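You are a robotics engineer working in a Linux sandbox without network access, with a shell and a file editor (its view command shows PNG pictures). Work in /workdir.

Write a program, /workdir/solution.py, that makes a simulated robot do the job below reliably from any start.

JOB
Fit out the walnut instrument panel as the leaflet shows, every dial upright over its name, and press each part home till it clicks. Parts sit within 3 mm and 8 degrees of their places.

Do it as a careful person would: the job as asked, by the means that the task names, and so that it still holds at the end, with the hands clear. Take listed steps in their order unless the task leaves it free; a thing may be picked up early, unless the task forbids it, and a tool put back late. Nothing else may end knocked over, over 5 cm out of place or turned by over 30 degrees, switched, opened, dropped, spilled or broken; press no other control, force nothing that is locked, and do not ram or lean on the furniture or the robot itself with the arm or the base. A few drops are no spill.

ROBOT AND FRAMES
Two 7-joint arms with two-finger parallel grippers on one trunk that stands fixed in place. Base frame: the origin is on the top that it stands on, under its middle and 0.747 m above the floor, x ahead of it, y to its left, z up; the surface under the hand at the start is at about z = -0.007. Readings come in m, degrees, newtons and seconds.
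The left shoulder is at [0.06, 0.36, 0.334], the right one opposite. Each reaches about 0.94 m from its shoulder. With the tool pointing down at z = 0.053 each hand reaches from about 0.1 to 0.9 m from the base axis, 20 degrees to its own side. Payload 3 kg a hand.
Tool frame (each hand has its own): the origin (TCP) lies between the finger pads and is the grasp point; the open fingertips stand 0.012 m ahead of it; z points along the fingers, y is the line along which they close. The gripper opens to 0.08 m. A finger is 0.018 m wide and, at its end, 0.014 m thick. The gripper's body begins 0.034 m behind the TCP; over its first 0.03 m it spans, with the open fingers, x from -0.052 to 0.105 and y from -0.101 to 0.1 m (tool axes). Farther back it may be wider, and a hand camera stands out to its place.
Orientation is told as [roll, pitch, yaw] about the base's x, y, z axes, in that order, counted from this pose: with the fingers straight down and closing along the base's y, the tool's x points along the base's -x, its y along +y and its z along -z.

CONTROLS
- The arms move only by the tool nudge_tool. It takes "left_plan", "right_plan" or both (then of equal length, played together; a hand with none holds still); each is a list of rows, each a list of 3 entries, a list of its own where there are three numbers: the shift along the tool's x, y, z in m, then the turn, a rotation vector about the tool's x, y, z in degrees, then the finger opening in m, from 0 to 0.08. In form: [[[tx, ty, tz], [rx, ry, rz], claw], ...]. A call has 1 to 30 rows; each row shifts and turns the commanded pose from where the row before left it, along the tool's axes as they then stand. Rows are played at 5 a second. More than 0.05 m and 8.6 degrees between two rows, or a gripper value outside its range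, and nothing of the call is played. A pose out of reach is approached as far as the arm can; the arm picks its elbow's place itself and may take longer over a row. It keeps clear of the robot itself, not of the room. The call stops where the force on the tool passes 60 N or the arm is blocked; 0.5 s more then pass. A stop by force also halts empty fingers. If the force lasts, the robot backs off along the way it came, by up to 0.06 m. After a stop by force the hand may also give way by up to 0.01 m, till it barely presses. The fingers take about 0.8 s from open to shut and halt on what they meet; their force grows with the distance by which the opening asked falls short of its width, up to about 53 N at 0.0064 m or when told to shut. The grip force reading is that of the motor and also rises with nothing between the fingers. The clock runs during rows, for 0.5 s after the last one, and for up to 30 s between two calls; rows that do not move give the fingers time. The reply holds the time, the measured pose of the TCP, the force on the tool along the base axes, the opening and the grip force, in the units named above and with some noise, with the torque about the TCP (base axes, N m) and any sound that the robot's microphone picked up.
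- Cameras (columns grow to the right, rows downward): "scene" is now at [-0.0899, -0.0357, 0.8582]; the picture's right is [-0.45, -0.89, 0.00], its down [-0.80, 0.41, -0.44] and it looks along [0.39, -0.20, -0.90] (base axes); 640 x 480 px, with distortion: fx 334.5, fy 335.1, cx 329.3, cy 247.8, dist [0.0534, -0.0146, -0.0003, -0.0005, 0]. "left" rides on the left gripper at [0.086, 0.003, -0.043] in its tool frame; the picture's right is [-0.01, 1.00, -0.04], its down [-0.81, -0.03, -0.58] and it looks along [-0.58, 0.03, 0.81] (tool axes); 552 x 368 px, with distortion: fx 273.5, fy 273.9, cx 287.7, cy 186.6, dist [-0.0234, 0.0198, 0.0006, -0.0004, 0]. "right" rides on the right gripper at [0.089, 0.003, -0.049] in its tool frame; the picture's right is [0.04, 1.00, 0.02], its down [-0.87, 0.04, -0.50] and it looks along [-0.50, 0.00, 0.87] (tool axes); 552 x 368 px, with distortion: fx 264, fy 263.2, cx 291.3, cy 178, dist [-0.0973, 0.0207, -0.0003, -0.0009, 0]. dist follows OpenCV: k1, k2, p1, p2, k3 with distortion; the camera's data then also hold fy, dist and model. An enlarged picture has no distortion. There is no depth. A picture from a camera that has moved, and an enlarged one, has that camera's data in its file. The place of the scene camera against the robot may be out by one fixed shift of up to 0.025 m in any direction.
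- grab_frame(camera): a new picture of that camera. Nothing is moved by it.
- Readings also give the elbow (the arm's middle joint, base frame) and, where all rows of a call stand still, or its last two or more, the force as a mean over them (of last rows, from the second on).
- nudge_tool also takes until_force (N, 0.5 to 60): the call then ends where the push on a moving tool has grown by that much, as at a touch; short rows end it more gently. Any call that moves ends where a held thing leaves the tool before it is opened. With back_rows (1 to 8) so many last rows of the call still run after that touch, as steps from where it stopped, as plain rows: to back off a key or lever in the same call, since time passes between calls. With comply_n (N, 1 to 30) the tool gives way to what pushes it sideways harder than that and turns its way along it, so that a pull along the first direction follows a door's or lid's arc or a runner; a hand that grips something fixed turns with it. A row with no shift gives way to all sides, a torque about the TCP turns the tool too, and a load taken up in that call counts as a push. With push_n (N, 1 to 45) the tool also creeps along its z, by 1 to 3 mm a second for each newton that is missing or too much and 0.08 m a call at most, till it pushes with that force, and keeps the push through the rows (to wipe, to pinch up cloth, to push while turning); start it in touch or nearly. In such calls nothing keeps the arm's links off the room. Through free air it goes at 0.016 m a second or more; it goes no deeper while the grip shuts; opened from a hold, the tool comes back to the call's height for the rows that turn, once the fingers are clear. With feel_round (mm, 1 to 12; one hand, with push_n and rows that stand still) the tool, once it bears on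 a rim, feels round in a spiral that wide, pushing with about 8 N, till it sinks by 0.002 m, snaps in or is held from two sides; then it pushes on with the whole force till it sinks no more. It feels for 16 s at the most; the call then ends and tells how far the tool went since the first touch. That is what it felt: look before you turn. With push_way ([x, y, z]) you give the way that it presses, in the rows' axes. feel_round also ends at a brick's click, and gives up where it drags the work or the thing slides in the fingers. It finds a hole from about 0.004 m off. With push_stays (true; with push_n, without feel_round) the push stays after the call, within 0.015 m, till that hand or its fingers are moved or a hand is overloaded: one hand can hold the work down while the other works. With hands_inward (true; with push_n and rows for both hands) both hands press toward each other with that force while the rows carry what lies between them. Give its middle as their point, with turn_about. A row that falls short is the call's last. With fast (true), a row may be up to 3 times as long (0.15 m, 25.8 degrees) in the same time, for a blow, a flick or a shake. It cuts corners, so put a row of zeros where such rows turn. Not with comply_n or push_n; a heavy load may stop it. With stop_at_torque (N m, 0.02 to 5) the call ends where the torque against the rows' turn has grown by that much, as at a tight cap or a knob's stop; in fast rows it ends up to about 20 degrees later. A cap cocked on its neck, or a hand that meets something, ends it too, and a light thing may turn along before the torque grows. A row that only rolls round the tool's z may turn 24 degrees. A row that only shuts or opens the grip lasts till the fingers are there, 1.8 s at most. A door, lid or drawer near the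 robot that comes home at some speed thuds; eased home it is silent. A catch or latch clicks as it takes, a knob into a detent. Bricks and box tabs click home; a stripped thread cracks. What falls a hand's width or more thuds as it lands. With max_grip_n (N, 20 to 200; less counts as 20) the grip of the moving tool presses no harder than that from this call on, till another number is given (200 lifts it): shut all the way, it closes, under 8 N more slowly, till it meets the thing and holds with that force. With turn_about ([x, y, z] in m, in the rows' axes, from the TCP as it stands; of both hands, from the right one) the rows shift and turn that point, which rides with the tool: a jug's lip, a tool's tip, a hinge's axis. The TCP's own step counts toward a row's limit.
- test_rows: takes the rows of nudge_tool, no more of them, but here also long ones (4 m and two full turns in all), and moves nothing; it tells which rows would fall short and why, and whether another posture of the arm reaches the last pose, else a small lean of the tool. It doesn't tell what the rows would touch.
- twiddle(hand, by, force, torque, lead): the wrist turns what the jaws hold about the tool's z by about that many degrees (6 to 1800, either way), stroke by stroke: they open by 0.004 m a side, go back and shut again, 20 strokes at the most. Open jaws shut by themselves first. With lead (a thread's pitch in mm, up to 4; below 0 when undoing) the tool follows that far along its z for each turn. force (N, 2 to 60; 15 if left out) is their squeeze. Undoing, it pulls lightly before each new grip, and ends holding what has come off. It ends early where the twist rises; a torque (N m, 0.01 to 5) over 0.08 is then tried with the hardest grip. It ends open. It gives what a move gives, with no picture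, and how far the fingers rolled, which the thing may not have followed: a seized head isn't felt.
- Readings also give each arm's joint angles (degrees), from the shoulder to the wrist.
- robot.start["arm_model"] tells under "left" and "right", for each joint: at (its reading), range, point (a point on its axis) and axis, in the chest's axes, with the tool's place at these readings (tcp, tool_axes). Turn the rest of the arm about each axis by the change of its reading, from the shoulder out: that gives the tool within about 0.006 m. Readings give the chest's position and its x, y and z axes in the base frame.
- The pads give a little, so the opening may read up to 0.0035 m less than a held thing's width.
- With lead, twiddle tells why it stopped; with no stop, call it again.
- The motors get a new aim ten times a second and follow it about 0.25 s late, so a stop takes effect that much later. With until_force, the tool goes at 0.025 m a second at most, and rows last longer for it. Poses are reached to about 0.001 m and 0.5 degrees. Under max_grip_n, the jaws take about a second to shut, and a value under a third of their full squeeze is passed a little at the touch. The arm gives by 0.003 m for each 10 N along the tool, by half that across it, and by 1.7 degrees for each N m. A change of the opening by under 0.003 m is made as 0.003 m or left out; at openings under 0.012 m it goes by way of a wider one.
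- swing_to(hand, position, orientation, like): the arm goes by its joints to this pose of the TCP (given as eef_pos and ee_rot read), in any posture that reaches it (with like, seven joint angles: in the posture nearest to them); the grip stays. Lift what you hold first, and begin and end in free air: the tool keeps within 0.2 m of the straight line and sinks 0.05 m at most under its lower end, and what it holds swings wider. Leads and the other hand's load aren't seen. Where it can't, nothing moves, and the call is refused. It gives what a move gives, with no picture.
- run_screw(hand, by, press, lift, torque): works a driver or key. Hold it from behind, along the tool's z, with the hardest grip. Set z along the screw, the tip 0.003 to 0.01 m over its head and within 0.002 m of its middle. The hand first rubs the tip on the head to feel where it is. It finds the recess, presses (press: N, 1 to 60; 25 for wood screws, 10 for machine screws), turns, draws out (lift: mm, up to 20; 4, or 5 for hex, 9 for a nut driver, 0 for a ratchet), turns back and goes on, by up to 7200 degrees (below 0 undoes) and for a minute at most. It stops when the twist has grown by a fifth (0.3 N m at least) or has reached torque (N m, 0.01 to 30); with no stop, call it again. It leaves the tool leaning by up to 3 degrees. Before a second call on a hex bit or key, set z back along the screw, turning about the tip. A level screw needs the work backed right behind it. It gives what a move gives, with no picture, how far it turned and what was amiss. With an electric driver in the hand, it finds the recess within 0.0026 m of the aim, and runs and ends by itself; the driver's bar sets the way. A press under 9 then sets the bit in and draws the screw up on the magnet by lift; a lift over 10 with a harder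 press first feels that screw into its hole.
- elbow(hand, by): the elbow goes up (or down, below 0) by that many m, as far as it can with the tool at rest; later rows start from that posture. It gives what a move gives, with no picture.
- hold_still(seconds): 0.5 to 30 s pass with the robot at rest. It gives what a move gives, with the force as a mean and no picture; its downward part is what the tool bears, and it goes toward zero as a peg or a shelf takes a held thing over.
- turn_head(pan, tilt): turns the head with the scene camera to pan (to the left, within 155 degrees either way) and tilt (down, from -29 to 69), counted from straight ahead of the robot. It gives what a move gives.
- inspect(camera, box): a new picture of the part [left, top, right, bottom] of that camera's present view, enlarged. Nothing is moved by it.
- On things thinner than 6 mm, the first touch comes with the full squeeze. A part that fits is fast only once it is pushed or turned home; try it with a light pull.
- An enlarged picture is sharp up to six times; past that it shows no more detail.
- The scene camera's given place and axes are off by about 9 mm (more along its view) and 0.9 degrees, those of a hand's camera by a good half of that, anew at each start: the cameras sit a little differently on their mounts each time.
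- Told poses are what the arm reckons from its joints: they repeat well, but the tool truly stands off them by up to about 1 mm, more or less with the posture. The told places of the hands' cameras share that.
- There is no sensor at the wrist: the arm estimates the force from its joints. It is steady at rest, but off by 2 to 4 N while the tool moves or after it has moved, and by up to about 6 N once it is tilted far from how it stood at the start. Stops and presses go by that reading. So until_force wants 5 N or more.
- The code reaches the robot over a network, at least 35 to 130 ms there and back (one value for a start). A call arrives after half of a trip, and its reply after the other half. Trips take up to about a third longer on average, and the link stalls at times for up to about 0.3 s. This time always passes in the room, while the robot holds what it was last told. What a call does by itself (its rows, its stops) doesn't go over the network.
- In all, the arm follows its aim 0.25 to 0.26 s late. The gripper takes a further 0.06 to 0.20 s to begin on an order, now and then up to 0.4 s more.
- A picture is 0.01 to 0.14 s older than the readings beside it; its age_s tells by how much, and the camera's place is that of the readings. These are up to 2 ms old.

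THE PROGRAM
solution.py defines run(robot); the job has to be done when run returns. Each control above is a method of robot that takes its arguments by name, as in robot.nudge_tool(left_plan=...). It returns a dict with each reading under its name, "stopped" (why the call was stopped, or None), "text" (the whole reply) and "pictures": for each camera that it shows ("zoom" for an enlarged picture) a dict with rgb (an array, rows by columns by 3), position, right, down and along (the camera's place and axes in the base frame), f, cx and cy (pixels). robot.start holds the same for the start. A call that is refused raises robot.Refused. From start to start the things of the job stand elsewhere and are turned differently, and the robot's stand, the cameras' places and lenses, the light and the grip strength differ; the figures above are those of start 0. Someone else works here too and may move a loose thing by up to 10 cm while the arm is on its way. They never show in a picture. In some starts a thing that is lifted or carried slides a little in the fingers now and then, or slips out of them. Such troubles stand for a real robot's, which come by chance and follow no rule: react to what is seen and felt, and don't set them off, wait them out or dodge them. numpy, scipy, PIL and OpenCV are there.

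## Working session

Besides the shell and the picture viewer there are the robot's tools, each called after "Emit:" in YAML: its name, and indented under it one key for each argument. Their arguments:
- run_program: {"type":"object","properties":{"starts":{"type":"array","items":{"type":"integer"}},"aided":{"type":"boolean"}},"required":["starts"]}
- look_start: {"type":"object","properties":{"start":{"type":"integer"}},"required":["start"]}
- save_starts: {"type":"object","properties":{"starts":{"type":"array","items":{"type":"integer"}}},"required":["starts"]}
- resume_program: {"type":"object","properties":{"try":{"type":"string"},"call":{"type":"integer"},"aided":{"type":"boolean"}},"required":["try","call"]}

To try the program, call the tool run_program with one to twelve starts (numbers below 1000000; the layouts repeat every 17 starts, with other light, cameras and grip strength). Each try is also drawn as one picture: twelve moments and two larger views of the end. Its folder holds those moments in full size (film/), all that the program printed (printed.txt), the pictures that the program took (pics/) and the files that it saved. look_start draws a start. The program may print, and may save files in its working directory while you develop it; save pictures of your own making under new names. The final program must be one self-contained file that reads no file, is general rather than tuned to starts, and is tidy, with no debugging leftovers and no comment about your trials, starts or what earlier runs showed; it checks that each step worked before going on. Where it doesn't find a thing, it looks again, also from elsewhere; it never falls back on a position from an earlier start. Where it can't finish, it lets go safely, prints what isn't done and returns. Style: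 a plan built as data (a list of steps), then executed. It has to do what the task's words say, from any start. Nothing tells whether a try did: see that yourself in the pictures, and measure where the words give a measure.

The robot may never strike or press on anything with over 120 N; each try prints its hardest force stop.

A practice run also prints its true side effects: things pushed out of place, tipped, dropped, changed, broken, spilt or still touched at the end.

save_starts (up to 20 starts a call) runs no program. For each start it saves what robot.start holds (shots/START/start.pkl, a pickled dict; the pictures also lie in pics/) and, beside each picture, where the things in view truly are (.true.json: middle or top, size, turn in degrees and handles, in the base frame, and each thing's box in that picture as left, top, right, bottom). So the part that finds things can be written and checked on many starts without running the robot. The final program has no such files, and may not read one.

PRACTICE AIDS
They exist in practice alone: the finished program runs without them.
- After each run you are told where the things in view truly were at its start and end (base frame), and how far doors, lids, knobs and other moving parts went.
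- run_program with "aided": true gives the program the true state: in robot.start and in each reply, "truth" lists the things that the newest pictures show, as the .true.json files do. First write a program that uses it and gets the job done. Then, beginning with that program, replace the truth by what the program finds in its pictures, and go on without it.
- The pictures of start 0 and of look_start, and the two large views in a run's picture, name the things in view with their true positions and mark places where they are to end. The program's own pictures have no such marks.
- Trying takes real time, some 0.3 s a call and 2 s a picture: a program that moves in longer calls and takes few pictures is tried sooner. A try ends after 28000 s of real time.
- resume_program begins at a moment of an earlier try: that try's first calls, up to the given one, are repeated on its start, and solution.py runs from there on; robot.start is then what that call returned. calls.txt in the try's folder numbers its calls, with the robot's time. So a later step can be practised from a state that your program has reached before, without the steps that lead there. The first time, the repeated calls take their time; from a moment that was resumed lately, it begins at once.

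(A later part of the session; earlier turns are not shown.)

```bash
cd /workdir && cat dev/src/20_arms.py dev/src/05_shapes.py dev/src/90_run.py
```

```text
# ---------------------------------------------------------------- arms

OPEN = 0.08
TOUCH = 8.0
SIGHT = np.array([-0.375, 0.0, 0.927])      # tool axes: the middle of what a hand camera sees past the fingers


class Arms:
    """Moves the hands along straight lines and takes their pictures."""

    def __init__(self, robot):
        self.robot = robot
        self.reading = robot.start
        self.aim = {hand: self.pose(hand) for hand in HANDS}
        self.opening = dict.fromkeys(HANDS, OPEN)
        self.clicks = 0
        self.mount = {hand: np.zeros(6) for hand in HANDS}
        chest = np.array(robot.start["chest position"])
        self.limb = {hand: Limb(robot.start["arm_model"][hand], chest) for hand in HANDS}
        self.eye = {}
        for hand in HANDS:
            position, axes = self.pose(hand)
            self.eye[hand] = (robot.start["pictures"][hand]["position"] - position) @ axes

    def call(self, control, **arguments):
        try:
            return control(**arguments)
        except self.robot.Refused as refusal:
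            raise Trouble(f"the robot refused: {refusal}") from refusal

    def pose(self, hand):
        roll, pitch, yaw = self.reading[f"{hand}_ee_rot"]
        return np.array(self.reading[f"{hand}_eef_pos"]), tool_axes(yaw, pitch, roll)

    def joints(self, hand):
        return np.array(self.reading[f"{hand}_joint angles"])

    def width(self, hand):
        return self.reading[f"{hand}_grip_width"]

    def squeezes(self, hand):
        return self.reading[f"{hand}_grip_force"] > 6

    def force(self, hand):
        return np.array(self.reading[f"{hand}_contact_force"])

    def heard(self, word):
        return word in self.reading["text"]

    def row(self, hand, start, end):
        shift, turn = composed(inverted(start), end)
        return [shift.tolist(), Rotation.from_matrix(turn).as_rotvec(degrees=True).tolist(), self.opening[hand]]

    def rows(self, hand, legs, step):
        """Rows that lead along the legs (a pose or a list of poses each), easing in and out of each."""
        rows = []
        now = self.aim[hand]
        for leg in legs:
            points, frames = map(np.array, zip(now, *(leg if isinstance(leg, list) else [leg])))
            turns = Rotation.from_matrix(frames)
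            lengths = np.maximum(np.linalg.norm(np.diff(points, axis=0), axis=1) / step,
                                 np.degrees((turns[:-1].inv() * turns[1:]).magnitude()) / 8.0)
            marks = np.r_[0, np.cumsum(lengths + 1e-6)]
            shares = np.ones(1) if marks[-1] < 0.6 else np.r_[0.5, np.ones(int(marks[-1])), 0.5]
            for mark in np.minimum(np.cumsum(shares) / shares.sum(), 1) * marks[-1]:
                position = np.array([np.interp(mark, marks, column) for column in points.T])
                pose = position, Slerp(marks, turns)(mark).as_matrix()
                rows.append(self.row(hand, now, pose))
                now = pose
        return rows

    def rest(self, hand, count):
        return [[[0.0] * 3, [0.0] * 3, self.opening[hand]]] * count

    def play(self, hand, rows, goal=None, **options):
        """Plays rows and keeps track of the commanded pose; tells whether they ran through."""
        for first in range(0, len(rows), 30):
            self.reading = self.call(self.robot.nudge_tool, **{f"{hand}_plan": rows[first:first + 30]}, **options)
            self.clicks += self.heard("snap")
            if self.reading["stopped"] or self.heard("out of reach"):
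                self.aim[hand] = self.pose(hand)
                return False
        position, axes = self.aim[hand] = self.pose(hand)
        if goal is not None and np.linalg.norm(position - goal[0]) < 3 * MM:
            turn = Rotation.from_matrix(axes.T @ goal[1]).as_rotvec()
            self.aim[hand] = (position + goal[0]) / 2, axes @ turn_about(turn / 2)
        return True

    def move(self, hand, *legs, step=0.045, settle=0, **options):
        goal = legs[-1][-1] if isinstance(legs[-1], list) else legs[-1]
        return self.play(hand, self.rows(hand, legs, step) + self.rest(hand, settle), goal, **options)

    def feel(self, hand, *legs, step=0.003, force=TOUCH):
        """Moves slowly and stops at a touch; tells how far above its goal the tool stayed."""
        self.move(hand, *legs, step=step, until_force=force)
        return self.pose(hand)[0][2] - legs[-1][0][2]

    def feel_round(self, hand, width, push):
        """Bears down lightly and circles till what the hand holds sinks in."""
        self.play(hand, self.rest(hand, 2), push_n=push, feel_round=width, push_way=(-UP @ self.aim[hand][1]).tolist())

    def grip(self, hand, opening):
        self.opening[hand] = opening
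        self.play(hand, self.rest(hand, 1), self.aim[hand])

    def reaches(self, hand, poses):
        rows = [self.row(hand, *pair) for pair in zip([self.aim[hand], *poses], poses)]
        try:
            return "every row is in reach" in self.robot.test_rows(**{f"{hand}_plan": rows})["text"]
        except self.robot.Refused:
            return False

    def raise_elbow(self, hand, tolerance):
        """Brings the elbow back up where it has sagged to one side."""
        posture = self.limb[hand].posture(self.aim[hand])
        if posture is not None and np.linalg.norm(posture[0] - self.reading[f"{hand}_elbow"]) > tolerance:
            self.reading = self.call(self.robot.elbow, hand=hand, by=0.3)
            self.aim[hand] = self.pose(hand)

    def work_free(self, hand):
        """Leads an arm that cannot go on up and out, by the steepest way that is open."""
        self.reading = self.call(self.robot.elbow, hand=hand, by=0.3)
        position, axes = self.aim[hand] = self.pose(hand)
        for aside in (np.zeros(3), *arc(0.01, 0, 0, 315, 8), *arc(0.03, 0, 0, 315, 8)):
            poses = [(position + aside + height * UP, axes) for height in (0.01, 0.15)]
            if self.reaches(hand, poses):
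                self.feel(hand, *poses, force=20)
                return

    def swing(self, hand, pose):
        """Goes to a pose by the joints, into the posture with the elbow up."""
        angles, joints = tool_angles(pose[1])[::-1], self.limb[hand].posture(pose)[2]
        self.reading = self.call(self.robot.swing_to, hand=hand, position=pose[0].tolist(),
                                 orientation=angles.tolist(), like=joints.tolist())
        self.aim[hand] = self.pose(hand)

    def sighting(self, hand, target, distance, axes):
        """The pose from which the hand's camera sees the target at this distance."""
        return target - axes @ (self.eye[hand] + distance * SIGHT), axes

    def picture(self, hand):
        return self.noted(hand, self.call(self.robot.grab_frame, camera=hand)["pictures"][hand])

    def enlarged(self, hand, points):
        """An enlarged picture that holds these points."""
        start = self.robot.start
        lens = Lens(start["pictures"][hand], self.mount[hand])
        roll, pitch, yaw = start[f"{hand}_ee_rot"]
        position, axes = self.pose(hand)
        pixels = lens.project((points - position) @ axes @ tool_axes(yaw, pitch, roll).T + start[f"{hand}_eef_pos"])
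        pixels = np.clip(pixels, 0, lens.size)
        half = np.maximum(np.ptp(pixels, axis=0), lens.size / 6) / 2
        middle = np.clip((pixels.min(0) + pixels.max(0)) / 2, half, lens.size - half)
        box = [int(round(edge)) for edge in (*(middle - half), *(middle + half))]
        return self.noted(hand, self.call(self.robot.inspect, camera=hand, box=box)["pictures"]["zoom"])

    def noted(self, hand, picture):
        return View(picture, self.mount[hand], hand, self.pose(hand), self.width(hand))


# ---------------------------------------------------------------- the kit
# Measures of the kit are nominal millimetres; all of them share one scale, which is measured.
# A part's own origin is the middle of its top; z points up and y to the top of its dial.

CHROME, BLACK, WHITE, CREAM = (150, 150, 150), (50, 50, 52), (205, 205, 195), (215, 212, 180)
RED, ORANGE, YELLOW, GREEN, BLUE = (195, 52, 55), (215, 110, 45), (200, 170, 45), (55, 145, 65), (55, 105, 200)
MAT, WOOD, WALNUT, BRASS = (80, 100, 82), (165, 135, 88), (110, 72, 45), (180, 150, 65)
DIAL_FACE = -1.2


@dataclass(eq=False)
class Piece:
    """A convex solid given by points on it, or a flat patch given by its corners in order."""
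    points: np.ndarray
    colour: tuple
    flat: bool = False


def arc(radius, height, first=0.0, last=350.0, count=36):
    angles = np.radians(np.linspace(first, last, count))
    return np.column_stack([radius * np.cos(angles), radius * np.sin(angles), np.full(count, height)])


def corners(width, length, height, middle=0.0):
    return np.array([[x * width / 2, middle + y * length / 2, height] for x, y in ((1, 1), (-1, 1), (-1, -1), (1, -1))])


def lathed(colour, *rings):
    return Piece(np.vstack([arc(*ring) for ring in rings]), colour)


def boxed(colour, *levels):
    return Piece(np.vstack([corners(*level) for level in levels]), colour)


def stroke(colour, angle, inner, outer, width):
    """A radial line on a dial."""
    return Piece(corners(width, outer - inner, DIAL_FACE, (inner + outer) / 2) @ turn_z(angle - 90).T, colour)


@dataclass(eq=False)
class Kind:
    """How a part looks and how it is handled. The pieces go from the bottom up."""
    name: str
    pieces: list
    radius: float               # half its width between the fingers
    length: float               # from its top to its foot
    stands: float               # its top over the table, as it is laid out
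    seated: float               # its top over the panel, once it is home
    holds: tuple                # how far below its top the fingertips may reach, the surest hold first
    symmetry: float = 0.0       # the turn after which it looks the same; 0 for a round part
    mouth: float = 0.0          # how far over the panel its seat begins
    clicks: bool = True         # whether its seat has a catch; the choke pull slides freely in its ferrule
    tint: tuple = None          # the colour that tells it from its like, and how far up its face that shows
    ground: tuple = MAT
    cues: tuple = ("shade",)    # what it is known by, beside its edges

    def points(self):
        return np.vstack([piece.points for piece in self.pieces])

    def stem(self):
        """How far it goes into its seat."""
        return self.length + self.mouth - self.seated

    def topples(self):
        """The tilt in degrees at which it falls off its foot."""
        foot = self.points[self.points[:, 2] < 0.1 - self.length]
        return float(np.degrees(np.arctan2(foot[:, 0].max(), 0.6 * self.length)))

    def lies(self):
        """The tilt in degrees at which it lies on its side."""
        return max(range(60, 91), key=lambda tilt: ((self.points + 0.45 * self.length * UP) @ tipped(tilt)[2]).min())

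    def rests(self):
        """The ways in which it may come to rest, each as its axes in all the turns that look different."""
        turns = np.arange(0, max(self.symmetry, 1), 12.0)
        standing, upended = [turn_z(turn) for turn in turns], [turn_z(turn) @ tipped(180) for turn in turns]
        lying = [[turn_z(turn) @ tipped(self.lies) @ turn_z(roll) for turn in range(0, 360, 10)]
                 for roll in (0, 90)[:1 + (self.symmetry == 180)]]
        return [standing, *lying, upended[:1] if self.symmetry == 360 else upended]

    def resting(self, spot, axes, scale):
        """Its pose when it rests with its middle over a spot."""
        position = spot + axes[:, 2] * self.length / 2 * scale * MM
        return np.r_[position[:2], spot[2] - (self.points @ axes[2]).min() * scale * MM], axes

    def head(self):
        """The pieces that show when its stem is in a hole."""
        return [piece for piece in self.pieces if piece.points[:, 2].min() > self.mouth - self.seated - 12]


def dial(name, length, marks, **looks):
    case = [lathed(BRASS, (24, -length)), lathed(BRASS, (26, -10), (26, 3 - length), (24, -length)),
            lathed((70, 80, 70), (29, -10), (29, -2), (27.8, 0)), lathed(CHROME, (27.8, 0)), lathed(BLACK, (25, 0))]
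    return Kind(name, [*case, *marks, lathed(CHROME, (3, DIAL_FACE))], 29, length, length, 10, (21, 12), 360, **looks)


def gauge(name, length, colour):
    band = Piece(np.vstack([arc(18, DIAL_FACE, 15, 165, 21), arc(12.2, DIAL_FACE, 165, 15, 21)]), colour, flat=True)
    ticks = [stroke(WHITE, angle, 18.8, 22.5, 0.8) for angle in range(15, 166, 15)]
    word = stroke((130, 130, 125), 270, 7.3, 12.7, min(23, 5.5 * len(name)))
    return dial(f"{name} gauge", length, [band, *ticks, word], tint=(colour, 15), cues=("shade", "cast"))


def clock(length):
    ticks = [stroke(BLACK, angle, 18.8 if angle % 90 else 16.8, 22.5, 0.8) for angle in range(0, 360, 30)]
    hands = [stroke(BLACK, 30, 0, 18.3, 1.2), stroke(BLACK, 145, 0, 12, 1.2)]
    word = stroke((160, 158, 138), 270, 7.6, 12.4, 23)
    return dial("clock", length, [lathed(CREAM, (24.2, DIAL_FACE)), *ticks, *hands, word])


def jewel(name, colour):
    pieces = [lathed(BLACK, (5.5, -14), (5.5, -32.6), (4.3, -34)), lathed(CHROME, (9, -14), (9, -10.3)),
              lathed(colour, (8.4, -10), (8.4, -4.2), (7.4, -2), (5.5, -0.6), (3, 0))]
    return Kind(f"{name} jewel", pieces, 9, 34, 42, 14, (12.5,), tint=(colour, 0), ground=WOOD, cues=("cast",))


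def rocker(name, colour, **looks):
    pieces = [boxed(BLACK, (18, 28, -13), (18, 28, -31.5), (15, 25, -33)),
              boxed(BLACK, (21, 32, -13), (23, 34, -12), (23, 34, -5), (21, 32, -4)),
              boxed(colour, (16, 26, -4), (16, 26, 0)),
              *(boxed(WHITE, (9, 1.4, -0.5, middle)) for middle in (-9.6, 9.6))]
    return Kind(f"{name} rocker", pieces, 11.5, 33, 33, 13, (20, 13), 180, **looks)


def block(name, width, length, height):
    return Kind(f"{name} block", [boxed(WOOD, (width, length, 0))], length / 2, height, height, 0, (), 180)


FERRULE = Kind("choke ferrule",
               [lathed(BLACK, (3.25, -26.8)), lathed(CHROME, (7, -8.8), (7, -25.6), (6, -26.8)),
                lathed(CHROME, (11, -8.8), (11, -0.4)), lathed(CHROME, (10.5, 0)), lathed(BLACK, (3.25, 0))],
               radius=11, length=26.8, stands=49, seated=9, holds=(7.5,), ground=WOOD)
PULL = Kind("choke pull",
            [lathed(CHROME, (3, -16), (3, -47), (2, -48)), lathed(CREAM, (7, -16), (11, -11), (11, -2.5), (9, -0.3)),
             lathed(CREAM, (9, -0.3))],
            radius=11, length=48, stands=56, seated=25, holds=(14.3,), mouth=9, clicks=False, ground=WOOD)
KNOB = Kind("knob", [lathed(BLACK, (12.8, -17.8), (12.8, -2)), lathed(CHROME, (11.7, -1.7), (6, -0.3))],
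            radius=13, length=17.8, stands=17.8, seated=21, holds=(15.5,), mouth=14)
FUEL, OIL, CLOCK, WATER, VOLTS = (gauge("fuel", 40, YELLOW), gauge("oil", 48, GREEN), clock(56),
                                  gauge("water", 44, BLUE), gauge("volts", 52, RED))
GREEN_JEWEL, BLACK_ROCKER = jewel("green", GREEN), rocker("black", (75, 75, 78))
JEWELS = [GREEN_JEWEL, jewel("red", RED), jewel("blue", BLUE), jewel("yellow", YELLOW),
          jewel("orange", ORANGE), GREEN_JEWEL]
JEWEL_BLOCK, CHOKE_BLOCK = block("jewel", 130, 80, 28), block("choke", 80, 40, 40)
BLOCK_HOLES = {JEWEL_BLOCK: [(-45, 20, 0), (0, 20, 0), (45, 20, 0)], CHOKE_BLOCK: [(20, 0, 0)]}
BLOCK_HOLDS = {JEWEL_BLOCK: JEWELS, CHOKE_BLOCK: [FERRULE, PULL]}
ROCKERS = [BLACK_ROCKER, rocker("red", (150, 55, 62), tint=(RED, 0), cues=("shade", "cast")),
           BLACK_ROCKER, BLACK_ROCKER]


# ---------------------------------------------------------------- the plan

LEAFLET = [([FUEL, OIL, CLOCK, WATER, VOLTS], DIAL_SEATS), (JEWELS, JEWEL_SEATS), (ROCKERS, ROCKER_SEATS),
           ([FERRULE], [CHOKE_SEAT]), ([PULL], [CHOKE_SEAT]), ([KNOB, KNOB], KNOB_SEATS)]
EFFORTS = (6, 9, np.inf, np.inf)


@dataclass
class Step:
    stage: int          # the steps of one stage may be taken in any order
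    title: str
    action: callable
    arguments: tuple = ()
    done: bool = False
    hindrance: str = "an earlier step is unfinished"


def make_plan():
    plan = [Step(0, "find the panel and the parts", Fitter.survey)]
    for stage, (kinds, seats) in enumerate(LEAFLET, 1):
        plan += [Step(stage, f"fit the {kind.name} in seat {number} of its row", Fitter.fit, (kind, seat))
                 for number, (kind, seat) in enumerate(zip(kinds, seats), 1)]
    return plan


def execute(plan, fitter):
    """Takes the stages in order. An awkward or failed step is put off till the rest of its stage is done."""
    for stage in sorted({step.stage for step in plan}):
        steps = [step for step in plan if step.stage == stage]
        for effort, step in itertools.product(EFFORTS, steps):
            if not step.done:
                fitter.effort = effort
                try:
                    step.action(fitter, *step.arguments)
                    step.done = True
                except Trouble as trouble:
                    step.hindrance = str(trouble)
        if not all(step.done for step in steps):
            return


def run(robot):
    fitter, plan, closing = Fitter(robot), make_plan(), [Step(0, "take the hands clear", Fitter.withdraw)]
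    execute(plan, fitter)
    execute(closing, fitter)
    for step in plan + closing:
        if not step.done:
            print(f"Not done: {step.title} ({step.hindrance}).")
```

```bash
cd /workdir && ls runs | tail -16 && ls runs/053_start84 && grep -n "feel_round" runs/053_start84/calls.txt | cut -c1-400; cat dev/log.py; cat dev/x15.py; cat dev/resume.py
```

```text
050_start73
051_start74
051_start75
052_start76
053_start77
053_start78
053_start79
053_start80
053_start81
053_start82
053_start83
053_start84
053_start85
053_start86
053_start87
053_start88
calls.txt
examined.pkl
film
film.png
log.txt
measures.pkl
pics
printed.txt
solution.py
survey.pkl


# ======== dev logger
import pickle, time as _time
_LOG=open('log.txt','w'); _M=open('measures.pkl','wb'); _CTX={}
def _say(*a): print(*a,file=_LOG,flush=True)
def _f(v,k=1000,n=1): return '['+' '.join('%.*f'%(n,x*k) for x in np.ravel(v))+']'
def _patch(owner,name,after=None,before=None):
    old=getattr(owner,name) if owner else globals()[name]
    def new(*a,**k):
        if before: before(*a,**k)
        r=old(*a,**k)
        if after: after(r,*a,**k)
        return r
    if owner: setattr(owner,name,new)
    else: globals()[name]=new
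def _played(r,A,h,rows,goal=None,**o):
    R=A.reading; p=A.pose(h); extra={k:v for k,v in R.items() if not k.startswith(('left_','right_','left joints','right joints','chest','head','pictures','text','time','stopped','stops','truth'))}
    _say('   %.1f %s n%d'%(R['time'],h[0],len(rows)),_f(p[0]),_f(tool_angles(p[1]),1,0),'e'+_f(p[0]-goal[0]) if goal else '','F'+_f(A.force(h),1,0),'w%.1f/%.0f'%(A.width(h)*1000,R[h+'_grip_force']),o or '',(R['stopped'] or '').replace('the force on the tool changed by as much as was asked; the commanded pose now li','TOUCH'+' '*100)[:110].strip(),extra or '')
_patch(Arms,'play',_played)
def _unreached(r,A,h,poses):
    if not r:
        t=A.robot.test_rows(**{h+'_plan':[A.row(h,*q) for q in zip([A.aim[h],*poses],poses)]})
        _say('   test_rows: no',h,[str(v)[:260] for k,v in t.items() if 'short' in k])
_patch(Arms,'reaches',_unreached)
class _Spy:
    def __init__(s,r): s._r=r
    def __getattr__(s,n):
        a=getattr(s._r,n)
        if n not in('inspect',): return a
        def f(**k):
            R=a(**k); _CTX['truth']=R.get('truth'); return R
        return f
_old_arms=Arms.__init__
Arms.__init__=lambda A,r: _old_arms(A,_Spy(r))
def _truly(pose):
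    T=_CTX.get('truth')
    if isinstance(T,dict): T=T.get('things') or sum([v.get('things',[]) if isinstance(v,dict) else v for v in T.values() if isinstance(v,(list,dict))],[])
    T=[t for t in T or [] if isinstance(t,dict) and 'foot_top_z' in t and max(t['size'])<0.07]
    if not T: return ''
    t=min(T,key=lambda t:np.linalg.norm(np.r_[t['centre'][:2],t['foot_top_z'][1]]-pose[0]))
    return 'TRUE %s d%s yaw %s/%.0f tilt %s'%(t['name'],_f(np.r_[t['centre'][:2],t['foot_top_z'][1]]-pose[0],1000,0),t.get('yaw'),bearing(pose[1][:,0]),t.get('tilt'))
def _elbow(A,h,t):
    post=A.limb[h].posture(A.aim[h])
    if post is not None and np.linalg.norm(post[0]-A.reading[h+'_elbow'])>t: _say('   elbow off %.2f'%np.linalg.norm(post[0]-A.reading[h+'_elbow']),A.joints(h))
_patch(Arms,'raise_elbow',lambda r,A,h,t:_elbow(A,h,t),_elbow)
def _measured(r,pieces,guess,scale,view,reach,frame=np.eye(3)):
    if 'kind' not in _CTX: return
    _say('   measure',_CTX['stage'],_f((r[0][0]-guess[0])@frame),_f(Rotation.from_matrix(r[0][1]@guess[1].T).as_rotvec(degrees=True)@frame,1),'share %.2f'%r[1],_truly(r[0]))
    pickle.dump(dict(_CTX,guess=guess,scale=scale,views=[v.__dict__ for v in view],reach=reach,frame=frame,result=r),_M); _M.flush()
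_patch(None,'measure',_measured)
_patch(None,'dial_turned',lambda r,kind,pose,*a: 'kind' in _CTX and _say('   dial turn %.1f agreement %.2f'%(bearing((pose[1].T@r[0][1])[:,0]),r[1])))
for _n,_v in list(vars(Handling).items()):
    if callable(_v) and _n not in ('__init__','at_pick','over_pick','over_goal','load','in_reach','holds','look_at','steep_over'):
        def _b(H,*a,_n=_n,**k): _CTX.update(stage=_n,kind=H.kind.name,panel=H.panel.__dict__,goal=H.way.goal); _say('  '+_n)
        _patch(Handling,_n,before=_b)
def _chosen(r,F,kind,seat,*a):
    w=r.way; _CTX['seat']=seat; _say('==',kind.name,seat,w.hand,'direct' if w.seat else 'RELAY','cost %.1f'%w.cost,'grip',_f(tool_angles(w.hold.grip[1]),1,0),'spin',w.spin,'from',_f(w.part.pose[0],1000,0),'width %.1f'%(w.hold.width*1000))
    if not w.part.upright: _say('   note: tilt %.0f -> %.0f, lean %.0f -> %.0f'%(_tilt(w.part.pose),_tilt(w.goal),lean_of(w.part.pose[1]@w.hold.grip[1]),lean_of(w.goal[1]@w.hold.grip[1])),'to',_f(w.goal[0],1000,0))
_patch(Fitter,'choose',_chosen)
_patch(None,'adjust',lambda r,p,m,v,d: _say('adjust',d,r[1],_f(r[0].origin),'%.2f %.4f'%(r[0].yaw,r[0].scale),[_f(m[h]) for h in HANDS]))
_SV={}
_patch(Workplace,'calibrate',lambda r,W,views,d: _SV.update(views=views))
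def _furnished(r,W,points,views):
    pickle.dump(dict(start=dict(W.arms.robot.start),panel=W.panel.__dict__,mounts=W.arms.mount,points=points,fixtures=W.fixtures,clutter=W.clutter,loose=[(p.kind.name,p.pose) for p in W.loose],blocks=[(k.name,p.pose) for k,p in W.blocks.items()],views=[v.__dict__ for v in _SV['views']]),open('survey.pkl','wb'))
    _say('furnished',len(points),len(W.loose))
_patch(Workplace,'furnish',_furnished)
_old_init=Trouble.__init__
def _trouble(self,*a): _old_init(self,*a); _say('!! TROUBLE',*a)
Trouble.__init__=_trouble
_patch(Workplace,'look_round',lambda r,W,k,s: _say('   looked round',_f(s,1000,0),[(p.kind.name,_f(p.pose[0],1000,0)) for p in W.loose if apart(p.pose[0],s)<0.15],'missing',[k.name for k in W.missing()]),lambda W,k,s:_CTX.pop('kind',0))
def _tilt(p): return np.degrees(np.arccos(np.clip(p[1][2,2],-1,1)))
_X=open('examined.pkl','wb'); _EX=[]
_patch(None,'examined',lambda r,p,s,views: _EX.append((r,views)))
def _examine(r,W,g):
    best=sorted(_EX,key=lambda e:-e[0][1])
    _say('   note: examine',g.kind.name,_f(g.middle,1000,0),'%.0f ->'%_tilt(g.pose),'FOUND %.0f'%_tilt(W.loose[-1].pose) if r else 'no',' '.join('%.2f/%.0f'%(e[0][1],_tilt(e[0][0].pose)) for e in best[:4]),_truly((g.middle,g.pose[1])))
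    if _EX: pickle.dump(dict(kind=g.kind.name,guess=g.pose,views=[dict(v.__dict__,room=None) for v in _EX[0][1]],found=W.loose[-1].pose if r else None),_X); _X.flush()
_patch(Workplace,'examine',_examine,lambda W,g:(_CTX.pop('kind',0),_EX.clear()))
class _Cap(BaseException): pass
def _capped(A,*a,**k):
    if A.reading['time']>_CTX.get('cap',3000): _say('!! CAP'); raise RuntimeError('dev cap')
_patch(Arms,'play',before=_capped)
_patch(None,'plain_share',lambda r,*a: _EX.append(((_EX[-1][0][0],.75*r+.25*_EX[-1][0][1]),_EX.pop()[1])))

# feel_round: how gentle may the push be?
def run(robot):
    F=Fitter(robot); F.survey(); W,A=F.place,F.arms; P=W.panel
    for kind,seat in ((BLACK_ROCKER,ROCKER_SEATS[1]),(FUEL,DIAL_SEATS[1])):
        H=F.choose(kind,seat); H.take(); W.room=W.room_without(H.part); h=H.name
        rim=P.at(*seat,kind.length)[2]; depth=rim-H.way.goal[0][2]
        for push in (3,5,8):
            o=''
            for a in range(0,360,45):
                W.travel(h,H.over_goal(depth+0.018),H.load()); H.check_hold()
                off=turn_z(a)[:,0]*(0.0017 if kind is BLACK_ROCKER else 0.0025); p,ax=H.over_goal(0)
                A.move(h,raised((p+off,ax),depth+0.006),step=0.008); A.feel(h,(np.r_[(p+off)[:2],H.way.release[0][2]],ax),step=0.002)
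                if H.held_pose[0][2]>rim-0.005:
                    t=A.reading['time']; f=A.force(h)[2]
                    A.play(h,A.rest(h,2),push_n=push,feel_round=3,push_way=(-UP@A.aim[h][1]).tolist())
                    s=A.reading['stopped'] or ''
                    o+=' [%.0fN %.1fs %.0fmm %s]'%(f,A.reading['time']-t,(rim-H.held_pose[0][2])*1000,s.split('limit at')[1][:4] if 'limit at' in s else '' if 'it sank' in s else s[30:60])
                else: o+=' in'
                A.move(h,raised(A.pose(h),rim-H.held_pose[0][2]+0.006),step=0.008)
            print(kind.name,h,'lean %.0f'%lean_of(ax),push,o)
        H.put_back(); H.let_go(); W.room=W.room_without()

# ======== dev resume helper
KINDS={k.name:k for ks in LAID_OUT.values() for k in ks}
def restored(robot,folder,fitted=True):
    d=pickle.load(open(f'/workdir/runs/{folder}/survey.pkl','rb'))
    robot=_Spy(robot); robot.start=dict(robot._r.start,arm_model=d['start']['arm_model'],pictures={h:robot.grab_frame(camera=h)['pictures'][h] for h in HANDS})
    F=Fitter(robot); W=F.place
    W.panel=Panel(**d['panel']); F.arms.mount.update(d['mounts']); W.fixtures=d['fixtures']
    W.loose=[Part(KINDS[n],p) for n,p in d['loose']]
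    if fitted:
        W.loose=[]
        for kinds,seats in LEAFLET:
            for k,s in zip(kinds,seats): W.fitted[k,s]=Part(k,seat_pose(k,s,W.panel))
    W.room=W.room_without()
    return F,W,F.arms
```

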